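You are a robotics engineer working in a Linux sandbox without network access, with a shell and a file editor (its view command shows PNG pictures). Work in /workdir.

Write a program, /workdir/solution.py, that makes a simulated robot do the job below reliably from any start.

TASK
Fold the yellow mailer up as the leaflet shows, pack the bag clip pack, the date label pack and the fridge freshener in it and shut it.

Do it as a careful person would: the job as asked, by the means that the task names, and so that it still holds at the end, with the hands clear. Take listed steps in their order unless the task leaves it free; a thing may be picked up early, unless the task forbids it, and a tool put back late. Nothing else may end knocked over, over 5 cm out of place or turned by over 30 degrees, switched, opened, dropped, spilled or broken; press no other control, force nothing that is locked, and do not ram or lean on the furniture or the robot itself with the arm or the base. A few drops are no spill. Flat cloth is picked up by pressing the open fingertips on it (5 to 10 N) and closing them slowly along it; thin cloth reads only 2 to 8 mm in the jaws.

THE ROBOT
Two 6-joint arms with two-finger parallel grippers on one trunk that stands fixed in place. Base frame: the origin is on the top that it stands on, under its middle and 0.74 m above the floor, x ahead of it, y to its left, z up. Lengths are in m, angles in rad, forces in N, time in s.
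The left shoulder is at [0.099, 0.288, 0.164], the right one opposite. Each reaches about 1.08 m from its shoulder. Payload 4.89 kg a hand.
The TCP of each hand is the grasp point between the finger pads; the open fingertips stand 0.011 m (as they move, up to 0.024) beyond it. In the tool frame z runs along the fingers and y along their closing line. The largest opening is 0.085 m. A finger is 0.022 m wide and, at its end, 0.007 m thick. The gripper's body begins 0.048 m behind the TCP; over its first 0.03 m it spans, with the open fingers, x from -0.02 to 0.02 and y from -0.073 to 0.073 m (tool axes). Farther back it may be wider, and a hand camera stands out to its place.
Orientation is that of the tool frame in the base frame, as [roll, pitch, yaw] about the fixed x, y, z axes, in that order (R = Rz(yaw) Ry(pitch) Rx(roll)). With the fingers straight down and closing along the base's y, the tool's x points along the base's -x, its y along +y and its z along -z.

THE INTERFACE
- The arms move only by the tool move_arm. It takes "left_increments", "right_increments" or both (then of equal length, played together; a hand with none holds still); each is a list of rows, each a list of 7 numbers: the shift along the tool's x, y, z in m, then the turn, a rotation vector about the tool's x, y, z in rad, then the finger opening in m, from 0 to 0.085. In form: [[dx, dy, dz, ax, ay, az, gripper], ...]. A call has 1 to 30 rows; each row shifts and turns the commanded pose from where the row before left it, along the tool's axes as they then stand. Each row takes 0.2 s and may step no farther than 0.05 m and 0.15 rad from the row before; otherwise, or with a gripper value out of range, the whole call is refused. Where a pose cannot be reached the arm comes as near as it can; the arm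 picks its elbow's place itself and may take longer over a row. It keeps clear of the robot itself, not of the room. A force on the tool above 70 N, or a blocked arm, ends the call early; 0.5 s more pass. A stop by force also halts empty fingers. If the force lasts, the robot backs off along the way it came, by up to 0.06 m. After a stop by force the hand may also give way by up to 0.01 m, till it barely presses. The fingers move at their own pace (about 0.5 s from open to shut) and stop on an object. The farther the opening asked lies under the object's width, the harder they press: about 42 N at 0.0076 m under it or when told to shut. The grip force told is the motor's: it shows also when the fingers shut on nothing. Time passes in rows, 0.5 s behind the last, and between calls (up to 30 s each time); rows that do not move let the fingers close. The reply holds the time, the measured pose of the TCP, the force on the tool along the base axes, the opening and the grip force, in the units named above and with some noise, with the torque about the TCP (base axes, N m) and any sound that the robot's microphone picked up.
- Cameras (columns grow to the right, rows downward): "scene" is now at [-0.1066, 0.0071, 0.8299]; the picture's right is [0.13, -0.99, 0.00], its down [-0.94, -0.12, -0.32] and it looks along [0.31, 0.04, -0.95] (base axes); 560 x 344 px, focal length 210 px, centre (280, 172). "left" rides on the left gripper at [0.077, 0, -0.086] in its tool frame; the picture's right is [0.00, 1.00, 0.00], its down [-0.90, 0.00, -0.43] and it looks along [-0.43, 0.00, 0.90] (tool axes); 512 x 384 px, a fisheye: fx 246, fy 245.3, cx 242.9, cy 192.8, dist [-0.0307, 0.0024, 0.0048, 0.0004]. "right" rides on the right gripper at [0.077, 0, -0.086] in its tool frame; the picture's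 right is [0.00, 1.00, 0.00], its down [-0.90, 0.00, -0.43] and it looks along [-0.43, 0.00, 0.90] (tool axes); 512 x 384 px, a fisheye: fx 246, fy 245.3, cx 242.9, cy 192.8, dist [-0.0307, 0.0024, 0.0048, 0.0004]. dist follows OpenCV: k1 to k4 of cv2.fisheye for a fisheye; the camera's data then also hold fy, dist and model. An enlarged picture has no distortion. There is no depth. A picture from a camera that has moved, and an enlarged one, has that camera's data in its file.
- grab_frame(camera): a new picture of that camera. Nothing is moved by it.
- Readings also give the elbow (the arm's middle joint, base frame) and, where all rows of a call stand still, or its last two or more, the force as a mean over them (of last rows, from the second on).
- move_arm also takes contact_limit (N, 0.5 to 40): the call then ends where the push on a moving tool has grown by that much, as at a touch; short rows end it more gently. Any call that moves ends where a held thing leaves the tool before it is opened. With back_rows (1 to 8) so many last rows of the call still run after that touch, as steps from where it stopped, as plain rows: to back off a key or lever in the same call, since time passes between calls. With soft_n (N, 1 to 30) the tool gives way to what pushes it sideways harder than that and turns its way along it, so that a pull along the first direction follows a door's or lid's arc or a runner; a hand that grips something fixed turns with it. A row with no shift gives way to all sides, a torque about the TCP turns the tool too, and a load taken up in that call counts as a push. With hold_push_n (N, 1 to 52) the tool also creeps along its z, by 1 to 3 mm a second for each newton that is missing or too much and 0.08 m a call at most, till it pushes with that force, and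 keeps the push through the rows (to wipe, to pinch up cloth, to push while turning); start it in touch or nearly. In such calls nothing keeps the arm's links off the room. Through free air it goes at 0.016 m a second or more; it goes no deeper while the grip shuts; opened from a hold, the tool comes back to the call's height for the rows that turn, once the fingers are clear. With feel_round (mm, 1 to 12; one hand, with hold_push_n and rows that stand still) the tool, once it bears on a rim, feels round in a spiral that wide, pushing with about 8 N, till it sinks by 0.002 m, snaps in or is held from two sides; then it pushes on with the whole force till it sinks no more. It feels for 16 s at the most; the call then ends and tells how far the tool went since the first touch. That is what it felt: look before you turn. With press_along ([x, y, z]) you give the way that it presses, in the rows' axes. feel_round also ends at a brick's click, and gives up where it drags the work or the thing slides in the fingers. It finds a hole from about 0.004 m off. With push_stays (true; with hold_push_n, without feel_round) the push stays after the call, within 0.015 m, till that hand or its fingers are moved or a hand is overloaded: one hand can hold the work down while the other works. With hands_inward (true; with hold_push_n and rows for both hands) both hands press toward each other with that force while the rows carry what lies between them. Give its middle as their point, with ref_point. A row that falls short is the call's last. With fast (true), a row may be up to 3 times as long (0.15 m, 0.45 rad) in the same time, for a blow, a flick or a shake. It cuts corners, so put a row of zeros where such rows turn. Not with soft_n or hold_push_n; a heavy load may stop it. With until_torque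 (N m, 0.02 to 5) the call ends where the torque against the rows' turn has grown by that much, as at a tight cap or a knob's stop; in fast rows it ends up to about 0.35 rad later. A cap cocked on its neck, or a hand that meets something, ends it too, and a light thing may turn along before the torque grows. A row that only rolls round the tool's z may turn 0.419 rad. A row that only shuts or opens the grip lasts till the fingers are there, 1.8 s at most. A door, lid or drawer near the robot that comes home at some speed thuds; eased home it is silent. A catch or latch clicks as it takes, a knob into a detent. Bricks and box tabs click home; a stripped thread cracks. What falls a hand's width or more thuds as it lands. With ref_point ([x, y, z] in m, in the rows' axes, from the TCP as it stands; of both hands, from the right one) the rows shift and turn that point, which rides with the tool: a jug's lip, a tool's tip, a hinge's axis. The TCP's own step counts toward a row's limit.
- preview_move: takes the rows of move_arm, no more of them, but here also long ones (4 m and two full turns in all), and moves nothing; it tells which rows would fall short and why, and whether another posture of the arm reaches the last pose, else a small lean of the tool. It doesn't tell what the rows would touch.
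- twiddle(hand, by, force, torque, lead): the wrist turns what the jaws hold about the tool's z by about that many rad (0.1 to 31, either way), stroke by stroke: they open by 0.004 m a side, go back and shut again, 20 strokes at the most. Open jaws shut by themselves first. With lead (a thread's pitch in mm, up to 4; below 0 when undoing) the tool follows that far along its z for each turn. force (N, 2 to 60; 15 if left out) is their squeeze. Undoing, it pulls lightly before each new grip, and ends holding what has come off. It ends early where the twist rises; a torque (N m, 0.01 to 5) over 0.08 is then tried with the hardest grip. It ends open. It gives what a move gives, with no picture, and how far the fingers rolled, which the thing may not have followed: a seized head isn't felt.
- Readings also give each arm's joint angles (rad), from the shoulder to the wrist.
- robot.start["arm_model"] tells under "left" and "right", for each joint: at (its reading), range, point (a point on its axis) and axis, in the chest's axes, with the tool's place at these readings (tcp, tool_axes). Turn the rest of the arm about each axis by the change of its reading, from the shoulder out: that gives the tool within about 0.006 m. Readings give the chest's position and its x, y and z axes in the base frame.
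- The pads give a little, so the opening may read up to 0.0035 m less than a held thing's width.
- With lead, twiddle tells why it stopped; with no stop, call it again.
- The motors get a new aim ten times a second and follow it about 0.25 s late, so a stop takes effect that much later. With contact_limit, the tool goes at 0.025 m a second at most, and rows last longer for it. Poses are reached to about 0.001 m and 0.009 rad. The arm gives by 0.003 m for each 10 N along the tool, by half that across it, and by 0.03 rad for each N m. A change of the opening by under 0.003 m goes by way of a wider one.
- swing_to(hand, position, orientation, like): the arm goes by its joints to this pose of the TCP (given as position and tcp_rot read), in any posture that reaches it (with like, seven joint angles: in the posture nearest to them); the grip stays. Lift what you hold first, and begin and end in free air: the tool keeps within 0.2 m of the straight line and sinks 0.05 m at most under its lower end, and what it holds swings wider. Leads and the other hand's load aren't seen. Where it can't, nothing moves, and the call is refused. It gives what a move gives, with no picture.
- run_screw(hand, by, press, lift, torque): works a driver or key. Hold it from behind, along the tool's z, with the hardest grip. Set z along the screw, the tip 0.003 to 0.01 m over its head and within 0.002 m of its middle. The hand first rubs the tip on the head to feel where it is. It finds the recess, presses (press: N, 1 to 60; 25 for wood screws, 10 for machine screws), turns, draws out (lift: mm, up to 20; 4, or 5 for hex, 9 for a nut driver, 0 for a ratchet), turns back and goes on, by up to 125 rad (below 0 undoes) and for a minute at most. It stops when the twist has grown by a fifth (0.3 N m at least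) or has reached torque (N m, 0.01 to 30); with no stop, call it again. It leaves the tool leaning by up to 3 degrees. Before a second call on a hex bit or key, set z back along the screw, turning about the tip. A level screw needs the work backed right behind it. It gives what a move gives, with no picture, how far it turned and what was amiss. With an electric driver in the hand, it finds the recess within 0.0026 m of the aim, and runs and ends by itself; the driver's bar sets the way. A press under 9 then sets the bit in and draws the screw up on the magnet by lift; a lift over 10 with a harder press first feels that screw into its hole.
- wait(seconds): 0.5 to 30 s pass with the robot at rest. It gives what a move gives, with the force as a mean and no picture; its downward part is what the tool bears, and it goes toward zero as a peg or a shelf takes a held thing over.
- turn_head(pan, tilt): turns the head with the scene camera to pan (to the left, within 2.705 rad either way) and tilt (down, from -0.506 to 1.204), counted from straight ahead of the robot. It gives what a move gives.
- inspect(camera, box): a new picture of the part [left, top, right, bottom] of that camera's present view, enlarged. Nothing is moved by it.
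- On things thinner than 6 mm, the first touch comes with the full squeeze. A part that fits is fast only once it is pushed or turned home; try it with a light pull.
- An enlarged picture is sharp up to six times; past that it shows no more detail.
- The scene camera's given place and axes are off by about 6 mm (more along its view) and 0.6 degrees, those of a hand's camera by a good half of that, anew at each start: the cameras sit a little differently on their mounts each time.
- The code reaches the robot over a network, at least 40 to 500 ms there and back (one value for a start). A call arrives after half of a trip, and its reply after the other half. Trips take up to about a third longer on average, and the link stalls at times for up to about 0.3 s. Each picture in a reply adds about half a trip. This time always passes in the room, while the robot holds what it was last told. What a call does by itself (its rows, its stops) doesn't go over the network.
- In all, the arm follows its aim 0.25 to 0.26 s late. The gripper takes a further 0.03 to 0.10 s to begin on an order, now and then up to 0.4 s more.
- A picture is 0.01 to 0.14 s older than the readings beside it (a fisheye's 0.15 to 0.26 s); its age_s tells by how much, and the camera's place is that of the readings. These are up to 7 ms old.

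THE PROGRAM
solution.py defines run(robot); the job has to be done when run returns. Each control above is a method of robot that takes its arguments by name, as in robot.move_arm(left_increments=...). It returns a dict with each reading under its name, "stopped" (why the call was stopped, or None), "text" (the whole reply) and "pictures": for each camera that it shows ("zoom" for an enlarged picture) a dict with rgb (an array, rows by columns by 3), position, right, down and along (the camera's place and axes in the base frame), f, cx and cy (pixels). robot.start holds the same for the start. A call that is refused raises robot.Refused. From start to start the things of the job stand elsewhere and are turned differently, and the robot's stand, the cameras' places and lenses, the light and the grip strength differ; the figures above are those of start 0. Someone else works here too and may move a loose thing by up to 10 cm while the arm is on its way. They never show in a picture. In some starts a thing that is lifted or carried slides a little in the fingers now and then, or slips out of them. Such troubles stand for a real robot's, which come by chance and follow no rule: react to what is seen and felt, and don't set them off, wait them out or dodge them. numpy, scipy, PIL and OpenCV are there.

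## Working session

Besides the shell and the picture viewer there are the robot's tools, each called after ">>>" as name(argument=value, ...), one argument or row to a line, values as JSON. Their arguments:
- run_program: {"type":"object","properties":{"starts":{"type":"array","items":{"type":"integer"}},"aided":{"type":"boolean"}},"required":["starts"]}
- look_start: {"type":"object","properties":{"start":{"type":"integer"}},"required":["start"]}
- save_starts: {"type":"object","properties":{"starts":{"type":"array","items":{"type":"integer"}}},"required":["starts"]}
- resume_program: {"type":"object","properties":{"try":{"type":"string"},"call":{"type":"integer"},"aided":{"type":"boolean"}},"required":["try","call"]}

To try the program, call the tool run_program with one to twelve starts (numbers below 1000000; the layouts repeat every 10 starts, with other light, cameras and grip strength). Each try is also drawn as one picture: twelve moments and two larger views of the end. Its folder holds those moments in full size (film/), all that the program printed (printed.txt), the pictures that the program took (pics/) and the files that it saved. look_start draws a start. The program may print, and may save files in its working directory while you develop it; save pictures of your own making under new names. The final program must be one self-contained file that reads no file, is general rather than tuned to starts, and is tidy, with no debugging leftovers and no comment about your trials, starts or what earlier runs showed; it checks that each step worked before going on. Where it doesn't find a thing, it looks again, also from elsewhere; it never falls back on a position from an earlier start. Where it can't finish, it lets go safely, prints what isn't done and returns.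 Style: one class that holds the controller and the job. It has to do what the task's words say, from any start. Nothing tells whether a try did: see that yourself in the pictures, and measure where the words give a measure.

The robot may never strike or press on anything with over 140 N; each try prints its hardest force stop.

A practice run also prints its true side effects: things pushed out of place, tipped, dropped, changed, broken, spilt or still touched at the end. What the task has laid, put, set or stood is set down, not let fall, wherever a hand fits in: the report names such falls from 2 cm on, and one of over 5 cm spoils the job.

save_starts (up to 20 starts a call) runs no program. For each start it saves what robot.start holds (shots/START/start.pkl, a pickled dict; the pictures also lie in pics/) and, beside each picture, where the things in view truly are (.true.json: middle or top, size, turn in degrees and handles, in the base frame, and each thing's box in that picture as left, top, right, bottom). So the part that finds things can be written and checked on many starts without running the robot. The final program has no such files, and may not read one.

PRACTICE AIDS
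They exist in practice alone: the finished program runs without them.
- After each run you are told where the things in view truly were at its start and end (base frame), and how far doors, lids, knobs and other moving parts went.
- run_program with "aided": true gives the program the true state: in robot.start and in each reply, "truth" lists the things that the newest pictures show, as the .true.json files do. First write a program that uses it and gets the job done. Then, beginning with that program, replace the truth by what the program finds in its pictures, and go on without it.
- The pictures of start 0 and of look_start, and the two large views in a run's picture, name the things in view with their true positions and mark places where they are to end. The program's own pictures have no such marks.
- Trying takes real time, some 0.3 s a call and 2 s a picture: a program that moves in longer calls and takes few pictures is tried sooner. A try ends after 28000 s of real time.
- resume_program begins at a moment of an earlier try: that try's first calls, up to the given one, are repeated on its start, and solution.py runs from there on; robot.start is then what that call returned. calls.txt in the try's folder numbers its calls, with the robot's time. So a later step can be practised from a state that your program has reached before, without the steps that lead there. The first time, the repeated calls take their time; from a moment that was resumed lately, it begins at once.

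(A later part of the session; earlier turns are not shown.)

```bash
cd /workdir && ls && wc -l src/*.py dev/*.py && cat src/00_head.py src/05_paths.py
```

```text
dev
pics
runs
shots
solution.py
src
start0
  242 src/00_head.py
   40 src/05_paths.py
  209 src/10_motion.py
  253 src/20_packs.py
  161 src/30_fold.py
   34 dev/ana1.py
   95 dev/base.py
   17 dev/cam.py
   99 dev/dbg.py
   38 dev/dry.py
    4 dev/ed.py
   73 dev/feas.py
   41 dev/feas2.py
   56 dev/kin.py
   12 dev/mont.py
   10 dev/room.py
    8 dev/t1.py
   12 dev/tab.py
 1404 total
"""Fold a roll-end mailer, pack three small packs in it and shut it, with two arms.

Hand poses are those of the shut fingertips. The mailer's own axes start in the middle of its
floor: x runs to its right side wall, y to its lid, z up. Angles of creases are in degrees.
"""
import cv2
import numpy as np
from scipy.spatial import cKDTree
from scipy.spatial.transform import Rotation

HANDS = ("left", "right")
OTHER = {"left": "right", "right": "left"}
X, Y, UP = np.eye(3)

# Gripper: the shut tips lie TIP beyond the TCP; PAD is half their size along the tool's x and y.
TIP = 0.0243
PAD = (0.011, 0.0075)
STIFFNESS = 3600.0
SCOOP_OPENING = 0.05

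# Right arm (the left one is its mirror image): shoulder, link lengths and joint ranges.
SHOULDER = np.array([0.06, -0.42, 0.164])
BASES = np.array([SHOULDER, SHOULDER * (1, -1, 1)])
UPPER, FORE, WRIST_1, WRIST_2, FLANGE = 0.425, 0.392, 0.134, 0.100, 0.242
JOINT_LOW = np.array([-2.967, -1.658, 0.25, -1.152, 0.30, -3.054])
JOINT_HIGH = np.array([2.967, 1.955, 2.862, 4.765, 2.84, 3.054])
LINK_RADII = np.array([0.065, 0.06, 0.05, 0.055, 0.038, 0.04, 0.04, 0.04, 0.04, 0.018, 0.012, 0.012, 0.022])
SELF_MARGIN = np.array([[0.04 if 5 <= j <= 7 and i <= 2 else 0.03 if j >= 8 and i <= 4 else -1.0
                         for j in range(13)] for i in range(13)])
OTHER_MARGIN = np.array([[0.03 if min(i, j) <= 2 else 0.008 for j in range(13)] for i in range(13)])
MAST = (np.array([[0, 0, 0.05], [-0.09, 0, 0.11], [0.0, 0, 0.12]]),
        np.array([[0, 0, 0.06], [0.045, 0, 0.11], [-0.13, 0, 0.8]]), np.array([0.05, 0.028, 0.024]))

# The blank: thickness, and the distances of its creases and edges from the middle of the floor.
CARD = 0.003
HALF_X, HALF_Y, WALL = 0.103, 0.0565, 0.073
WALL_TOP, INNER, SIDE_END = 0.1762, 0.183, 0.2535
EAR, EAR_END, WING, WING_END = 0.100, 0.151, 0.092, 0.155
LID, FLAP, FLAP_END = 0.1296, 0.2389, 0.305

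# The packs: length, width and height.
PACKS = {"date label pack": (0.085, 0.050, 0.016), "fridge freshener": (0.075, 0.045, 0.017),
         "bag clip pack": (0.100, 0.045, 0.018)}

# Places (x, y, turn) of the mailer at which both arms can do the steps, with its lid away from the robot.
FOR_WALLS, FOR_EARS, FOR_SIDE = np.array([(0.19, 0.18, -90), (0.28, 0.155, -90), (0.28, 0.09, -90)])


def blank_panels():
    """Name: (parent, point of its crease, way from the crease into the panel, outline lying flat)."""
    def strip(x0, x1, y0, y1):
        return [(x0, y0), (x1, y0), (x1, y1), (x0, y1)]

    corner = [(0.065 + 0.022 * np.cos(a), FLAP_END - 0.022 + 0.022 * np.sin(a)) for a in np.radians([0, 30, 60, 90])]
    panels = {
        "floor": (None, None, None, strip(-HALF_X, HALF_X, -HALF_Y, HALF_Y)),
        "front": ("floor", (0, -HALF_Y), (0, -1), strip(-EAR, EAR, -LID, -HALF_Y)),
        "back": ("floor", (0, HALF_Y), (0, 1), strip(-EAR, EAR, HALF_Y, LID)),
        "lid": ("back", (0, LID), (0, 1), strip(-WING, WING, LID, FLAP)),
        "flap": ("lid", (0, FLAP), (0, 1),
                 [(0.087, FLAP)] + corner + [(-x, y) for x, y in corner[::-1]] + [(-0.087, FLAP)]),
    }
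    ear = [(EAR, 0.0595), (EAR_END, 0.0595), (EAR_END, 0.111), (0.127, 0.125), (EAR, 0.127)]
    wing = [(WING, 0.131), (0.112, 0.138), (0.135, 0.155), (WING_END, 0.179), (WING_END, 0.209), (WING, 0.231)]
    inner = [(INNER, -0.0535), (SIDE_END, -0.051), (SIDE_END, 0.051), (INNER, 0.0535)]
    for side in (1, -1):
        for name, parent, crease, outline in (
                ("outer", "floor", HALF_X, strip(HALF_X, WALL_TOP, -0.058, 0.058)),
                ("top", ("outer", side), WALL_TOP, strip(WALL_TOP, INNER, -0.0535, 0.0535)),
                ("inner", ("top", side), INNER, inner),
                ("front ear", "front", EAR, [(x, -y) for x, y in ear]),
                ("back ear", "back", EAR, ear),
                ("wing", "lid", WING, wing)):
            panels[name, side] = (parent, (side * crease, 0), (side, 0), [(side * x, y) for x, y in outline])
    return panels


PANELS = blank_panels()


class Failed(Exception):
    """A step that did not work."""


def unit(v):
    v = np.asarray(v, float)
    return v / np.linalg.norm(v)


def cross(a, b):
    return np.array([a[1] * b[2] - a[2] * b[1], a[2] * b[0] - a[0] * b[2], a[0] * b[1] - a[1] * b[0]])


def turn(axis, degrees):
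    return Rotation.from_rotvec(np.radians(degrees) * np.asarray(axis, float)).as_matrix()


def heading(degrees):
    return np.array([np.cos(np.radians(degrees)), np.sin(np.radians(degrees)), 0.0])


def axes(z, x):
    """Tool axes from the way of the fingers and, roughly, the side that the camera is on."""
    z = unit(z)
    x = unit(np.asarray(x, float) - z * np.dot(x, z))
    return np.column_stack([x, cross(z, x), z])


def leaning(toward, degrees, camera):
    """Fingers down and the camera on one side; then the hand leans over toward another."""
    return turn(unit(cross(UP, toward)), degrees) @ axes(-UP, camera)


def tip_on(point, normal, tool):
    """Where the shut tips are when their edge or corner touches a face at this point."""
    return point + sum(half * np.tanh(8 * normal @ tool[:, i]) * tool[:, i] for i, half in enumerate(PAD))


def tips_short(opening):
    """How far the tips stand back from their shut place as the jaws open."""
    return 0.0567 - np.sqrt(0.057 ** 2 - (opening / 2 - 0.006) ** 2)


def joints_for(hand, tip, tool):
    """The six joint angles for a pose, elbow up, or None."""
    mirror = np.array([1, -1 if hand == "left" else 1, 1])
    z, x = tool[:, 2] * mirror, tool[:, 0] * mirror
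    wrist = tip * mirror - (FLANGE + TIP) * z - SHOULDER
    radius = np.hypot(wrist[0], wrist[1])
    if radius <= WRIST_1 + 0.01:
        return None
    pan = (np.arctan2(wrist[1], wrist[0]) - np.arcsin(WRIST_1 / radius) + np.pi) % (2 * np.pi) - np.pi
    out = np.array([np.cos(pan), np.sin(pan), 0])
    normal = cross(UP, out)
    link = unit(cross(z, normal) + 1e-9)
    end = wrist - WRIST_2 * link
    reach, height = end @ out, end[2]
    bend = (reach ** 2 + height ** 2 - UPPER ** 2 - FORE ** 2) / (2 * UPPER * FORE)
    if abs(bend) >= 1:
        return None
    elbow = np.arccos(bend)
    lift = np.arctan2(reach, height) - np.arctan2(FORE * np.sin(elbow), UPPER + FORE * bend)
    first = JOINT_LOW[3] - 0.18
    pitch = (lift + elbow + np.pi / 2 - np.arctan2(link @ out, link[2]) - first) % (2 * np.pi) + first
    return np.array([pan, lift, elbow, pitch, np.arccos(np.clip(z @ normal, -1, 1)),
                     np.arctan2(-x @ cross(z, link), -x @ link)])


def arm_at(hand, q, opening=0.0):
    """The pose of the tips at these joint angles, and the arm as capsules (ends, ends, radii)."""
    out = np.array([np.cos(q[0]), np.sin(q[0]), 0])
    n = cross(UP, out)
    upper, fore, link = (np.sin(a) * out + np.cos(a) * UP for a in (q[1], q[1] + q[2], q[1] + q[2] - q[3] + np.pi / 2))
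    elbow = SHOULDER + UPPER * upper
    joint = elbow + FORE * fore
    wrist = joint + WRIST_1 * n + WRIST_2 * link
    z = np.sin(q[4]) * cross(n, link) + np.cos(q[4]) * n
    x = -np.cos(q[5]) * link - np.sin(q[5]) * cross(z, link)
    y, tcp, half = cross(z, x), wrist + FLANGE * z, opening / 2
    knuckle = (0.05 + 0.3 * half) * y
    ends = np.array([
        (SHOULDER - 0.164 * UP, SHOULDER + 0.02 * UP), (SHOULDER + 0.038 * n, SHOULDER + 0.158 * n),
        (SHOULDER + 0.138 * n, SHOULDER + 0.138 * n + 0.4 * upper), (elbow + 0.027 * n, elbow + 0.147 * n),
        (elbow + 0.007 * n, joint + 0.007 * n), (joint - 0.006 * n, joint + 0.134 * n),
        (wrist - 0.12 * link, wrist), (wrist - 0.02 * z, wrist + 0.07 * z), (wrist + 0.07 * z, tcp - 0.09 * z),
        (tcp - 0.07 * z - knuckle, tcp - 0.07 * z + knuckle),
        (tcp + 0.012 * z + (half + 0.002) * y, tcp - 0.035 * z + (half + 0.018) * y),
        (tcp + 0.012 * z - (half + 0.002) * y, tcp - 0.035 * z - (half + 0.018) * y),
        (tcp - 0.10 * z + 0.04 * x, tcp - 0.10 * z + 0.08 * x)])
    mirror = np.array([1, -1 if hand == "left" else 1, 1])
    ends, z, x = ends * mirror, z * mirror, x * mirror
    return tcp * mirror + TIP * z, np.column_stack([x, cross(z, x), z]), (ends[:, 0], ends[:, 1], LINK_RADII)


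def capsule_gaps(one, two):
    u, v = (one[1] - one[0])[:, None], (two[1] - two[0])[None]
    w = one[0][:, None] - two[0][None]
    uu, vv, uv, uw, vw = ((a * b).sum(-1) for a, b in ((u, u), (v, v), (u, v), (u, w), (v, w)))
    s = np.clip((uv * vw - uw * vv) / np.maximum(uu * vv - uv * uv, 1e-12), 0, 1)
    t = np.clip((uv * s + vw) / vv, 0, 1)
    s = np.clip((uv * t - uw) / uu, 0, 1)
    return np.linalg.norm(w + u * s[..., None] - v * t[..., None], axis=-1) - one[2][:, None] - two[2][None]


def point_gap(capsules, points):
    start, end, radius = capsules
    way = end - start
    length = (way * way).sum(1)
    along = points @ way.T - (start * way).sum(1)
    share = np.clip(along / length, 0, 1)
    square = (points ** 2).sum(1)[:, None] - 2 * points @ start.T + (start ** 2).sum(1) - share * (2 * along - share * length)
    return (np.sqrt(np.maximum(square.min(0), 0)) - radius).min()


def panel_frames(place, creases):
    """For each panel the turn and shift that take it from the flat blank's middle plane to the base frame."""
    frames = {"floor": (turn(UP, place[2]), np.array([place[0], place[1], CARD / 2]))}
    for name, (parent, point, way, _) in list(PANELS.items())[1:]:
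        rotation, shift = frames[parent]
        point, fold = np.array([*point, 0.0]), turn((way[1], -way[0], 0), creases[name])
        frames[name] = (rotation @ fold, shift + rotation @ (point - fold @ point))
    return frames


def outline_points(outline, step):
    corners = np.array(outline, float)
    return np.concatenate([np.linspace(a, b, int(np.linalg.norm(b - a) / step) + 1, endpoint=False)
                           for a, b in zip(corners, np.roll(corners, -1, 0))])


def panel_points(outline):
    rim = outline_points(outline, 0.014)
    middle = rim.mean(0)
    flat = np.concatenate([rim, middle + 0.6 * (rim[::2] - middle), middle + 0.25 * (rim[::5] - middle)])
    return np.column_stack([flat, np.zeros(len(flat))])


PANEL_POINTS = {name: panel_points(panel[3]) for name, panel in PANELS.items()}
FLAT = dict.fromkeys(list(PANELS)[1:], 0.0)
FLAT_POINTS = np.concatenate(list(PANEL_POINTS.values()))


def placed(points, place):
    return points @ turn(UP, place[2]).T + (place[0], place[1], 0)


def nearest(one, two):
    """The least distance, seen from above, between two sets of points."""
    return cKDTree(two[:, :2]).query(one[:, :2])[0].min() if len(two) else 1.0


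def pack_points(name, place):
    length, width, height = PACKS[name]
    grid = np.meshgrid(np.linspace(-length, length, 6) / 2, np.linspace(-width, width, 3) / 2, [height])
    return placed(np.reshape(grid, (3, -1)).T, place)


def route_between(*places):
    """Places of the mailer in small steps from one to the next."""
    legs = [np.linspace(a, b, int(np.abs((b - a) / (0.012, 0.012, 4)).max()) + 1, endpoint=False)
            for a, b in zip(places, places[1:])]
    return np.concatenate(legs + [places[-1:]])


def on_panel(hinge, out, angle, radius, tool):
    """The tips touching the underside of a panel that has been raised by angle from the way out."""
    a = np.radians(angle)
    along, under = np.cos(a) * out + np.sin(a) * UP, np.sin(a) * out - np.cos(a) * UP
    return tip_on(hinge + CARD / 2 * (UP + under) + radius * along, under, tool)


def on_edge(hinge, out, angle, length, tool, overlap=0.0):
    """The side of the fingers against the free edge of a panel, with the tips reaching past it by overlap."""
    a = np.radians(angle)
    along, under = np.cos(a) * out + np.sin(a) * UP, np.sin(a) * out - np.cos(a) * UP
    across = unit(out - tool[:, 2] * (out @ tool[:, 2]))
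    width = sum(half * abs(across @ tool[:, i]) for i, half in enumerate(PAD))
    return hinge + CARD / 2 * (UP + under) + length * along + width * across + overlap * tool[:, 2]


def pad_on_edge(hinge, out, angle, length, tool, overlap=0.0):
    """The open hand with the pad of its outer finger against the free edge of a panel."""
    a = np.radians(angle)
    along, under = np.cos(a) * out + np.sin(a) * UP, np.sin(a) * out - np.cos(a) * UP
    across = np.sign(tool[:, 1] @ out) * tool[:, 1]
    edge = hinge + CARD / 2 * (UP + under) + length * along
    return edge - SCOOP_OPENING / 2 * across + (overlap + tips_short(SCOOP_OPENING)) * tool[:, 2], tool, SCOOP_OPENING


def ear_path(side, end, wall_angle, top):
    """Round an ear of the front (end -1) or back (end 1) wall, pushing it low down and near its tip."""
    path, height, tilt = [], 0.021, np.radians(wall_angle)
    for angle in np.arange(-25, top + 1, 7.5):
        a = np.radians(angle)
        along, normal = np.array([side * np.cos(a), -end * np.sin(a), 0]), np.array([side * np.sin(a), end * np.cos(a), 0])
        swing = np.clip(100 - angle, -35, 10) if end > 0 else np.clip(angle - 110, -10, 5)
        toward = heading(swing) * (side, 1, 1)
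        tool = leaning(toward, 35, toward)
        point = np.array([side * EAR, end * (HALF_Y + height / np.tan(tilt)), 0]) + 0.037 * along + CARD / 2 * normal
        tip = tip_on(point, normal, tool)
        path.append((np.array([tip[0], tip[1], 0.015]), tool))
    return path
```

```bash
cd /workdir && cat src/10_motion.py
```

```text
class MailerJob:
    """The controller of both arms, and the job."""

    def __init__(self, robot):
        self.robot = robot
        self.reply = robot.start
        self.random = np.random.default_rng(0)
        self.aim = {hand: self.measured(hand) for hand in HANDS}
        self.opening = {hand: min(0.085, self.reply[hand + "_gripper_width"]) for hand in HANDS}
        self.place = np.zeros(3)
        self.creases = dict(FLAT)
        self.packs = {}
        self.room = np.zeros((0, 3))
        self.table = None

    # ---- Moving ----

    def measured(self, hand):
        tool = Rotation.from_euler("xyz", self.reply[hand + "_tcp_rot"]).as_matrix()
        return np.array(self.reply[hand + "_position"]) + TIP * tool[:, 2], tool

    def force(self, hand):
        return np.array(self.reply[hand + "_wrist_force"])

    def at(self, tip, tool, opening=0.0):
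        """A pose given in the mailer's axes, in the base frame."""
        rotation = turn(UP, self.place[2])
        return rotation @ tip + (self.place[0], self.place[1], 0), rotation @ tool, opening

    def rows(self, hand, poses, step):
        """The rows of move_arm that lead through these poses, step by step."""
        (tip, tool), rows = self.aim[hand], []
        for goal, goal_tool, opening in poses:
            spin = Rotation.from_matrix(tool.T @ goal_tool).as_rotvec()
            count = int(max(np.linalg.norm(goal - tip) / step, np.linalg.norm(spin) / 0.145)) + 1
            shift, roll = (goal - tip) / count, Rotation.from_rotvec(spin / count).as_matrix()
            for _ in range(count):
                rows.append([*(tool.T @ shift + TIP * (UP - roll[:, 2])), *(spin / count), opening])
                tool = tool @ roll
            tip, tool = goal, goal_tool
        return rows

    def move(self, paths, step=0.045, **options):
        """Lead one hand or both through their poses. Returns why the move ended early, if it did."""
        rows = {hand: self.rows(hand, poses, step) for hand, poses in paths.items()}
        count = max(len(own) for own in rows.values())
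        for own in rows.values():
            own += [[0.0] * 6 + own[-1][6:]] * (count - len(own))
        trouble = None
        for first in range(0, count, 30):
            given = {hand + "_increments": np.array(own[first:first + 30]).tolist() for hand, own in rows.items()}
            self.reply = self.robot.move_arm(**given, **options)
            trouble = self.reply["stopped"] or ("out of reach" if "out of reach" in self.reply["text"] else None)
            if trouble:
                break
        for hand, poses in paths.items():
            self.aim[hand], self.opening[hand] = poses[-1][:2], poses[-1][2]
            if trouble or "hold_push_n" in options or np.linalg.norm(self.force(hand)) < 1.8:
                self.take_aim(hand)
        if trouble and len(paths) == 1:
            self.take_aim(OTHER[hand])
        return trouble

    def take_aim(self, hand):
        """Work out where the arm is told to be from where it is and what it bears."""
        (tip, tool), force = self.measured(hand), self.force(hand)
        if np.linalg.norm(force) > 2.5:
            tip = tip - 0.00015 * (force + tool[:, 2] * (force @ tool[:, 2]))
        self.aim[hand] = (tip, tool)

    def go_both(self, paths, **options):
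        trouble = self.move(paths, **options)
        if trouble:
            raise Failed(f"a move was stopped: {trouble}")

    def go(self, hand, *poses, **options):
        self.go_both({hand: poses}, **options)

    def shifted(self, hand, shift, opening=None):
        tip, tool = self.aim[hand]
        return tip + shift, tool, self.opening[hand] if opening is None else opening

    # ---- Finding a free way ----

    def obstacles(self, lowest=0.006, packs=True):
        """Points on the mailer where it is higher than lowest, on the packs and on the fixed things."""
        points = np.concatenate([PANEL_POINTS[name] @ rotation.T + shift
                                 for name, (rotation, shift) in panel_frames(self.place, self.creases).items()])
        lying = [pack_points(*pack) for pack in self.packs.items() if packs]
        return np.concatenate([points[points[:, 2] > lowest], self.room, *lying, [[0, 0, 0]]])

    def arm(self, hand, pose=None):
        """The capsules of an arm, at a pose or where it is now."""
        if pose is None:
            return arm_at(hand, np.delete(self.reply[hand + "_joint angles"], 2), self.opening[hand])[2]
        return arm_at(hand, joints_for(hand, *pose[:2]), pose[2])[2]

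    def clearances(self, hand, q, opening, other, points):
        """Room to spare: in the joints, to the arm itself, the mast, the other arm, the things and the table."""
        if q is None:
            return np.full(6, -1.0)
        arm = arm_at(hand, q, opening)[2]
        moving = tuple(part[2:] for part in arm)
        reach = UPPER * np.sin(q[1]) + FORE * np.sin(q[1] + q[2]) + WRIST_2 * np.cos(q[1] + q[2] - q[3])
        return np.array([min(0.2 * (np.minimum(q - JOINT_LOW, JOINT_HIGH - q).min() - 0.05), reach - 0.09),
                         (capsule_gaps(arm, arm) - SELF_MARGIN).min(), capsule_gaps(arm, MAST).min(),
                         (capsule_gaps(arm, other) - OTHER_MARGIN).min(), point_gap(moving, points),
                         (np.minimum(moving[0][:, 2], moving[1][:, 2]) - moving[2]).min()])

    def room_for(self, hand, poses, other=None):
        """The least room that an arm has on these poses, not counting the mailer and the packs."""
        other = other or self.arm(OTHER[hand])
        points = np.concatenate([self.room, [[0, 0, 0]]])
        joints = [joints_for(hand, tip, tool) for tip, tool, _ in poses]
        if any(q is None for q in joints) or np.abs(np.diff(joints + joints[-1:], axis=0)).max() > 2.5:
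            return -1.0
        return min(self.clearances(hand, q, pose[2], other, points)[:5].min() for q, pose in zip(joints, poses))

    def plan(self, hand, pose):
        """Joint angles that lead to a pose without touching anything."""
        start, goal = joints_for(hand, *self.aim[hand]), joints_for(hand, *pose[:2])
        if start is None or goal is None:
            raise Failed(f"the {hand} hand cannot reach its place")
        scene = (max(pose[2], self.opening[hand]), self.arm(OTHER[hand]), self.obstacles())
        wanted = np.array([0.0, 0.006, 0.012, 0.02, 0.025, 0.035])
        ends = [(q, np.minimum(self.clearances(hand, q, *scene) - 0.002, wanted)) for q in (start, goal)]
        weights = np.array([0.6, 0.6, 0.5, 0.3, 0.25, 0.1])

        def far(a, b):
            return np.linalg.norm((a - b) * weights, axis=-1)

        def free(q):
            needed = np.min([least + 0.12 * max(0, far(q, end) - 0.03) for end, least in ends] + [wanted], axis=0)
            return np.all(self.clearances(hand, q, *scene) >= needed)

        def joined(a, b):
            count = int(far(a, b) / 0.015) + 1
            return all(free(a + (b - a) * (i + 1) / count) for i in self.random.permutation(count))

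        def above(q, rise):
            tip, tool, _ = arm_at(hand, q)
            higher = joints_for(hand, tip + rise, tool)
            return q if higher is None or abs(higher[5] - q[5]) > 1 else higher

        if joined(start, goal):
            return [start, goal]
        trees = [[[start]], [[goal]]]
        for attempt in range(700):
            own, far_tree = trees[attempt % 2], trees[1 - attempt % 2]
            kind = self.random.random()
            if kind < 0.3:
                spot = self.random.uniform((0.2, -0.5, 0.15), (0.45, 0.5, 0.5))
                sample = joints_for(hand, spot, axes(-UP, -X))
                if sample is None:
                    continue
                sample[5] = start[5] + (goal[5] - start[5]) * self.random.random()
            elif kind < 0.7:
                sample = above(own[self.random.integers(len(own))][-1], self.random.normal((0, 0, 0.08), 0.05))
            else:
                sample = start + (goal - start) * self.random.random(6) + self.random.normal(0, 0.4, 6)
            branch = min(own, key=lambda way: far(way[-1], sample))
            if not joined(branch[-1], sample):
                continue
            own.append(branch + [sample])
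            for twig in sorted(far_tree, key=lambda way: far(way[-1], sample))[:2]:
                if joined(sample, twig[-1]):
                    way = own[-1] + twig[::-1]
                    way = way[::-1] if attempt % 2 else way
                    for _ in range(25):
                        i, j = sorted(self.random.integers(len(way) - 1, size=2))
                        a, b = (way[k] + (way[k + 1] - way[k]) * self.random.random() for k in (i, j))
                        if i < j and joined(a, b):
                            way = way[:i + 1] + [a, b] + way[j + 1:]
                    return way
        raise Failed(f"there is no free way for the {hand} hand")

    def travel(self, hand, pose):
        """Go to a pose through free air, and ease into it."""
        way = self.plan(hand, pose)
        dense = np.concatenate([np.linspace(a, b, int(np.abs(b - a).max() / 0.02) + 1, endpoint=False)
                                for a, b in zip(way, way[1:])] + [way[-1:]])
        places = [arm_at(hand, q)[:2] for q in dense]
        cost = np.cumsum([0] + [max(np.linalg.norm(b[0] - a[0]) / 0.036,
                                    Rotation.from_matrix(a[1].T @ b[1]).magnitude() / 0.115)
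                                for a, b in zip(places, places[1:])])
        marks = [*np.arange(0.5, cost[-1] - 0.9, 1.0), max(0, cost[-1] - 0.6), max(0, cost[-1] - 0.15)]
        poses = [(*places[i], pose[2]) for i in np.searchsorted(cost, marks)]
        self.go(hand, *poses, pose, pose)

    def make_way(self, hand, wait=None):
        """Send the other hand to where it waits."""
        wait = wait or self.rest_poses(OTHER[hand])[0]
        if np.linalg.norm(wait[0] - self.aim[OTHER[hand]][0]) > 0.02:
            if capsule_gaps(self.arm(OTHER[hand], wait), self.arm(hand)).min() < 0.03:
                self.travel(hand, self.rest_poses(hand)[0])
            self.travel(OTHER[hand], wait)

    def approach(self, poses):
        """Bring both hands to their poses, the one first whose place is free."""
        def gap(hand):
            return capsule_gaps(self.arm(hand, poses[hand]), self.arm(OTHER[hand])).min()

        first = max(HANDS, key=gap)
        if gap(first) < 0.03:
            self.make_way(first)
        for hand in (first, OTHER[first]):
            self.travel(hand, poses[hand])
```

```bash
cd /workdir && cat src/30_fold.py dev/dbg.py dev/t1.py
```

```text
    # ---- Holding the mailer down ----

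    def on_top(self, point, tool):
        """The shut tips resting on a level face at this point of the mailer."""
        return self.at(point + UP * sum(half * abs(tool[2, i]) for i, half in enumerate(PAD)), tool)

    def press(self, hand, pose, newtons=26):
        """From just above it, press the tips on a spot."""
        tip, tool, opening = pose
        self.go(hand, *[(tip + height * UP, tool, opening) for height in (0.012, 0.004, 0.0, -0.5 * newtons / STIFFNESS, -newtons / STIFFNESS)])
        for _ in range(4):
            missing = newtons - self.force(hand)[2]
            if missing < 0.2 * newtons:
                return
            self.go(hand, self.shifted(hand, -UP * min(0.006, 1.2 * missing / STIFFNESS)))
        if self.force(hand)[2] < 0.5 * newtons:
            raise Failed(f"the {hand} hand finds nothing to press on")

    def release(self, hand, rise=0.03):
        self.go(hand, self.shifted(hand, 0.008 * UP), self.shifted(hand, rise * UP))

    def best_path(self, hand, options, other):
        """Of several ways to do a step, given in the mailer's axes, the one with the most room."""
        paths = [[self.at(*pose) for pose in path] for path in options]
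        return max(paths, key=lambda path: self.room_for(hand, path[::3] + path[-1:], self.arm(OTHER[hand], other)))

    def hold_and_approach(self, holder, hold, start, newtons=26):
        """Press the mailer down with one hand, with the other one ready to begin."""
        self.approach({holder: (hold[0] + 0.03 * UP, *hold[1:]), OTHER[holder]: start})
        self.press(holder, hold, newtons)

    def follow(self, hand, path, **options):
        self.go(hand, *[self.at(*pose) for pose in path], **options)

    def persist(self, step, *arguments):
        """Do a step; where it goes wrong, draw back, look again and try anew."""
        for tries_left in (3, 2, 1, 0):
            try:
                return step(*arguments)
            except Failed as trouble:
                if not tries_left:
                    raise
                self.note("RETRY", trouble)
                self.draw_back()
                self.locate()

    def draw_back(self):
        for hand in HANDS:
            if self.aim[hand][0][2] < 0.12:
                self.move({hand: [self.backed(self.shifted(hand, 0), 0.12 - self.aim[hand][0][2])]}, step=0.015)

    def lean_on(self, hand, out, newtons, most):
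        """Creep inward till the fingers push with this force; an edge has to be met within most."""
        tip, tool = self.aim[hand]
        for _ in range(3):
            self.go(hand, *[self.shifted(hand, 0)] * 9, hold_push_n=newtons, press_along=(tool.T @ -out).tolist())
            if (tip - self.aim[hand][0]) @ out > most:
                break
            if self.force(hand) @ out > 0.75 * newtons:
                return
        raise Failed("the fingers missed the edge of the card")

    def scoop(self, hand, hold, hinge, out, length, top):
        """Take a flat panel's edge up by the friction of a pad, so that it stays a little off the table."""
        along, frame = cross(UP, out), turn(UP, self.place[2])
        angles, outward = np.linspace(0.06 / length, top, 5), frame @ out
        ways = [[pad_on_edge(hinge, out, angle, length, leaning(out, 6, camera)) for angle in angles] for camera in (along, -along)]
        tip, tool, opening = self.best_path(hand, ways, hold)[0]
        self.hold_and_approach(OTHER[hand], hold, (tip + 0.005 * outward + 0.035 * UP, tool, opening), 32)
        self.go(hand, *[(tip + 0.005 * outward + height * UP, tool, opening) for height in (0.012, 0.004, 0.001, -0.001)])
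        for _ in range(4):
            if not 1.5 < self.force(hand)[2] < 5 and self.measured(hand)[0][2] > tip[2] - 0.005:
                self.go(hand, self.shifted(hand, UP * (self.force(hand)[2] - 3.5) / 2500))
        self.lean_on(hand, outward, 12, 0.016)
        off = self.aim[hand][0] - tip
        for low, high in zip(angles, angles[1:]):
            shares = np.linspace(0, 1, 11)[1:] ** 1.5 if low == angles[0] else np.array([0.12, 0.3, 0.55, 0.8, 1.0])
            poses = [self.at(*pad_on_edge(hinge, out, angle, length, frame.T @ tool)) for angle in low + shares * (high - low)]
            self.go(hand, *[(at + off, tool, opening) for at, _, _ in poses])
            if self.force(hand) @ outward < 1.8:
                raise Failed("the edge of the card slipped off the fingers")
            radial = np.cos(np.radians(high)) * outward + np.sin(np.radians(high)) * UP
            off = off + 0.00015 * (self.force(hand) @ radial - 11) * outward
        self.check("scooped", hand)
        self.go(hand, self.shifted(hand, 0.008 * outward), self.shifted(hand, 0.025 * outward + 0.02 * UP))
        self.release(OTHER[hand])

    def free_edge(self, panel, point, hinge, out):
        """Angle and distance from a crease to the underside of a free edge, as the card now stands."""
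        rotation, shift = panel_frames((0, 0, 0), self.creases)[panel]
        chord = rotation @ point + shift - hinge - CARD / 2 * UP
        return np.degrees(np.arctan2(chord[2], chord @ out)), np.hypot(chord[2], chord @ out)

    def under_edge(self, hinge, out, angle, length, tool):
        """How far the tips can reach past an edge and still clear the table."""
        room = on_edge(hinge, out, angle, length, tool)[2] - PAD[0] * abs(tool[2, 0]) - 0.002
        if room < 0.003:
            raise Failed("the card lies too flat for a finger to get under it")
        return min(0.022, room / -tool[2, 2])

    # ---- Front and back walls ----

    def scoop_end(self, end):
        """Lift the edge of the front wall (end -1) or of the tuck flap (end 1) off the table."""
        hold = self.on_top(np.array([0.06, 0.03, CARD]), leaning(unit(X + Y), 25, unit(X + Y)))
        length, top = (WALL, 48) if end < 0 else (FLAP_END - LID, 27)
        self.scoop("left", hold, np.array([0.06, -HALF_Y if end < 0 else LID, 0]), end * Y, length, top)
        self.creases.update({"front": 20} if end < 0 else {"lid": 6})

    def hold_side(self, side=1):
        return self.on_top(np.array([side * 0.165, 0, CARD]), leaning(side * X, 15, side * X))

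    def fold_back(self):
        hinge = np.array([0.055, HALF_Y, 0])
        start, length = self.free_edge("flap", FLAP_END * Y, hinge, Y)

        def tool(angle):
            return leaning(Y, np.interp(angle, (20, 65), (8, 35)), -Y)

        overlap = self.under_edge(hinge, Y, start, length, tool(start))
        first = self.at(on_edge(hinge, Y, start, length, tool(start), overlap), tool(start))
        outward = turn(UP, self.place[2]) @ Y
        self.hold_and_approach("right", self.hold_side(), (first[0] + 0.008 * outward + 0.04 * UP, *first[1:]))
        self.go("left", *[(first[0] + 0.008 * outward + height * UP, *first[1:]) for height in (0.008, 0)])
        self.lean_on("left", outward, 5, 0.03)
        off = self.aim["left"][0] - first[0]
        for part in np.split(np.linspace(0, 1, 31)[1:] ** 1.3, 3):
            poses = [self.at(on_edge(hinge, Y, angle, length - 0.005 * min(1, (angle - start) / 25), tool(angle),
                                     overlap + 0.012 * np.clip((angle - 35) / 20, 0, 1)), tool(angle)) for angle in start + (60 - start) * part]
            self.go("left", *[(tip + off, *rest) for tip, *rest in poses])
            self.check("rising", "left")
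        self.follow("left", [(on_panel(hinge, Y, angle, radius, tool(angle)), tool(angle)) for angle, radius in
                             ((68, 0.215), (78, 0.215), (88, 0.205), (98, 0.19))], step=0.02)
        self.check("up", "left")
        self.follow("left", [(on_panel(hinge, Y, angle, radius, tool(angle)), tool(angle)) for angle, radius in
                             ((104, 0.15), (108, 0.11), (110, 0.06))], step=0.02)
        self.check("down", "left")
        for top in (130, 145, 158):
            self.follow("left", [(on_panel(hinge, Y, angle, 0.06, tool(angle)), tool(angle)) for angle in (top - 7, top, top)], step=0.008)
            self.check("over", "left")
        self.follow("left", [(on_panel(hinge, Y, angle, 0.06, tool(angle)), tool(angle)) for angle in (140, 125, 110, 100)], step=0.015)
        self.follow("left", [(on_panel(hinge, Y, angle, radius, tool(angle)), tool(angle)) for angle, radius in
                             ((98, 0.11), (92, 0.17), (84, 0.21), (72, 0.22), (62, 0.24), (58, 0.29))], step=0.025)
        self.creases["back"] = 82

    def fold_front(self):
        hinge, tool = np.array([0.05, -HALF_Y, 0]), leaning(-Y, 30, -Y)
        start = self.creases["front"]
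        overlap = min(0.014, self.under_edge(hinge, -Y, start, WALL, tool))
        first = on_edge(hinge, -Y, start, WALL, tool, overlap) - 0.012 * Y
        self.travel("left", self.at(first + 0.04 * UP, tool))
        self.follow("left", [(first, tool)] + [(on_edge(hinge, -Y, angle, WALL - 0.002, tool, overlap), tool) for angle in np.arange(start, 60, 8)] +
                    [(on_panel(hinge, -Y, angle, 0.06, tool), tool) for angle in range(65, 116, 10)], step=0.01)
        for top in (130, 145, 158):
            self.follow("left", [(on_panel(hinge, -Y, angle, 0.06, tool), tool) for angle in (top - 7, top, top)], step=0.008)
            self.check("over", "left")
        self.follow("left", [(on_panel(hinge, -Y, angle, 0.06, tool), tool) for angle in (140, 125, 110, 95, 80, 68)], step=0.012)
        self.go("left", self.shifted("left", 0.06 * UP))
        self.release("right")
        self.creases["front"] = 82


import os, pickle, copy, sys, time
np.set_printoptions(precision=4, suppress=True, linewidth=200)
LOG = open('log.txt', 'w')
def log(*a): print(*a, file=LOG, flush=True)
START = int(os.path.basename(os.getcwd()).split('start')[-1].split('_')[0]) if 'start' in os.getcwd() else int(os.environ.get('START', 5))
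TABLES = {0:(-.33,.39,-.62,.72),1:(-.38,.34,-.58,.77),2:(-.33,.39,-.63,.72),3:(-.33,.39,-.63,.72),4:(-.33,.39,-.63,.72),9:(-.38,.34,-.67,.68),
          5:(-.10,.61,-.72,.62),6:(-.10,.62,-.82,.53),7:(-.14,.58,-.87,.48),8:(-.10,.62,-.82,.53)}
def crease_key(n):
    w = n.split()[2:]
    s = {'right': 1, 'left': -1}.get(w[0])
    if s is None: return {'front wall': 'front', 'back wall': 'back', 'lid': 'lid', 'tuck flap': 'flap'}.get(' '.join(w))
    return ({'outer wall': 'outer', 'wall top': 'top', 'inner wall': 'inner', 'front ear': 'front ear', 'back ear': 'back ear', 'lid wing': 'wing'}[' '.join(w[1:])], s)
def short(k): return k if isinstance(k, str) else ('R' if k[1] > 0 else 'L') + ''.join(x[0] for x in k[0].split()) + ('' if ' ' in k[0] else k[0][1:3])
class Dev(MailerJob):
    KEEP = 'aim opening place creases packs room table'.split()
    verbose = True
    def __init__(s, robot):
        super().__init__(robot); s.S = {}; s.n = 0
    def truth_room(s):
        sys.path.insert(0, '/workdir/dev'); from room import room_points
        s.room = room_points(START); s.table = TABLES[START % 10]
    def resume(s, run):
        S = pickle.load(open('/workdir/runs/%s/state.pkl' % run, 'rb')); k = min(S, key=lambda t: abs(t - s.reply['clock']))
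        log('resumed', k, s.reply['clock']); s.__dict__.update(S[k])
    def save(s):
        s.S[s.reply['clock']] = copy.deepcopy({k: v for k, v in s.__dict__.items() if k not in ('robot', 'reply', 'S', 'n', 'random', 'pictures', 'verbose')})
        pickle.dump(s.S, open('state.pkl', 'wb'))
    def mark(s, name):
        s.save(); log('#### MARK', name, 'clock', s.reply['clock'])
    def loc(s, p): return turn(UP, -s.place[2]) @ (p - (s.place[0], s.place[1], 0))
    def move(s, paths, step=0.045, **o):
        r = super().move(paths, step, **o)
        import traceback; caller = [f.name for f in traceback.extract_stack()[::-1] if f.name not in ('move', 'go', 'go_both', 'follow')][0]
        if s.verbose or r:
            for h, poses in paths.items():
                p, R = s.measured(h); M = turn(UP, -s.place[2])
                snd = [l for l in s.reply['text'].split('\n') if not l.startswith(('left', 'right', 'clock', 'chest', 'head', 'truth', 'stops so far', 'stopped'))]
                log('%.1f' % s.reply['clock'], caller, h[0], np.round(s.loc(p) * 1000).astype(int), 'e', np.round(M @ (p - poses[-1][0]) * 1000, 1), 'F', np.round(M @ s.force(h)).astype(int),
                    'w%.0f' % (s.reply[h + '_gripper_width'] * 1000), ('H%s' % np.round(M @ s.force(OTHER[h])).astype(int) if len(paths) == 1 and np.linalg.norm(s.force(OTHER[h])) > 2 else ''), (str(r)[15:300 if s.n < 1 else 60] if r else ''), *[x[:120] for x in snd], *([s.reply['text'].split('out of reach')[1][:220]] if r == 'out of reach' else []))
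        s.n += bool(r); s.save()
        return r
    def parking(s, name, free):
        r = super().parking(name, free); log('PARK', name, r); return r
    def drag_pack(s, name, free):
        a = s.packs[name].copy(); super().drag_pack(name, free); log('PARK drag', name, a, s.packs.get(name))
    def stroke(s, route):
        r = super().stroke(route); log('STROKE', s.place, len(r['left']), len(route), [(np.round(s.loc(p[0][0]) * 1000), p[0][1][0, 2].round(1)) for p in r.values()]); return r
    frozen = False
    def take_aim(s, h):
        if not s.frozen: super().take_aim(h)
    def note(s, *a): log('  note', *a)
    def truth(s, *cams):
        T = {}
        for c in cams:
            for t in s.robot.grab_frame(camera=c).get('truth', []): T[t['name']] = t
        return T
    def show(s, T, tag):
        o = []
        for n, t in T.items():
            if 'now' in t and abs(t['now']) > 1.4: o.append('%s=%.0f' % (short(crease_key(n)), t['now']))
            elif n == 'yellow mailer': o.insert(0, 'M%s/%s/t%s' % (np.round(s.loc(np.array(t['centre'])) * 1000), t['yaw'], t['tilt']))
        log('  TRUTH', tag, *o)
    def check(s, tag, *cams):
        T = s.truth(*(cams or ('left', 'right'))); s.show(T, tag); return T
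    def locate(s, *a, **k):
        T = s.truth('left', 'right', 'scene'); s.show(T, 'locate')
        if 'yellow mailer' in T:
            yaws = [np.degrees(np.arctan2(t['axis'][1], t['axis'][0])) for n, t in T.items() if n == 'yellow mailer back wall']
            m = T['yellow mailer']; yaw = m['yaw']
            for n, sg in (('yellow mailer back wall', 1), ('yellow mailer front wall', -1)):
                if n in T and abs(m['tilt']) < 1:
                    a = np.degrees(np.arctan2(sg * T[n]['axis'][1], sg * T[n]['axis'][0]))
                    if abs((a - yaw + 180) % 360 - 180) < 1: yaw = yaw + 0.5 * ((a - yaw + 180) % 360 - 180)
            s.place = np.array([m['centre'][0], m['centre'][1], yaw])
        else: log('  NO MAILER IN VIEW')
        for n, t in T.items():
            if 'now' in t: s.creases[crease_key(n)] = t['now']
        s.save()
    def find_packs(s):
        for n, t in s.truth('left', 'right', 'scene').items():
            if n in PACKS: s.packs[n] = np.array([*t['centre'][:2], t['yaw']])
    def look_at_pack(s, hand, name):
        t = s.truth(hand).get(name)
        if t: s.packs[name] = np.array([*t['centre'][:2], s.packs[name][2] + (t['yaw'] - s.packs[name][2] + 90) % 180 - 90])
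        return True
    def seed(s):
        s.truth_room()
        L = {5: ((.193, -.019, -72.4), (.088, .272, -177), (.251, .233, -133), (.109, -.266, -61))}
        d = pickle.load(open('/workdir/dev/layouts.pkl', 'rb'))[START % 10]
        s.place = np.array(d['yellow mailer']); s.packs = {n: np.array(d[n]) for n in PACKS if n in d}


def run(robot):
    j = Dev(robot)
    try: main(j)
    except Exception as e:
        import traceback; log('FAIL', repr(e), [(f.name, f.lineno) for f in traceback.extract_tb(e.__traceback__)][1:]); print('FAIL', repr(e))


def main(j):
    j.resume('033_start5')
    j.persist(j.scoop_end, 1); j.locate(); j.mark('back lifted')
    j.fold_back(); j.locate(); j.mark('back')
    if j.creases['back'] < 50: return
    j.fold_front(); j.locate(); j.mark('front')
```

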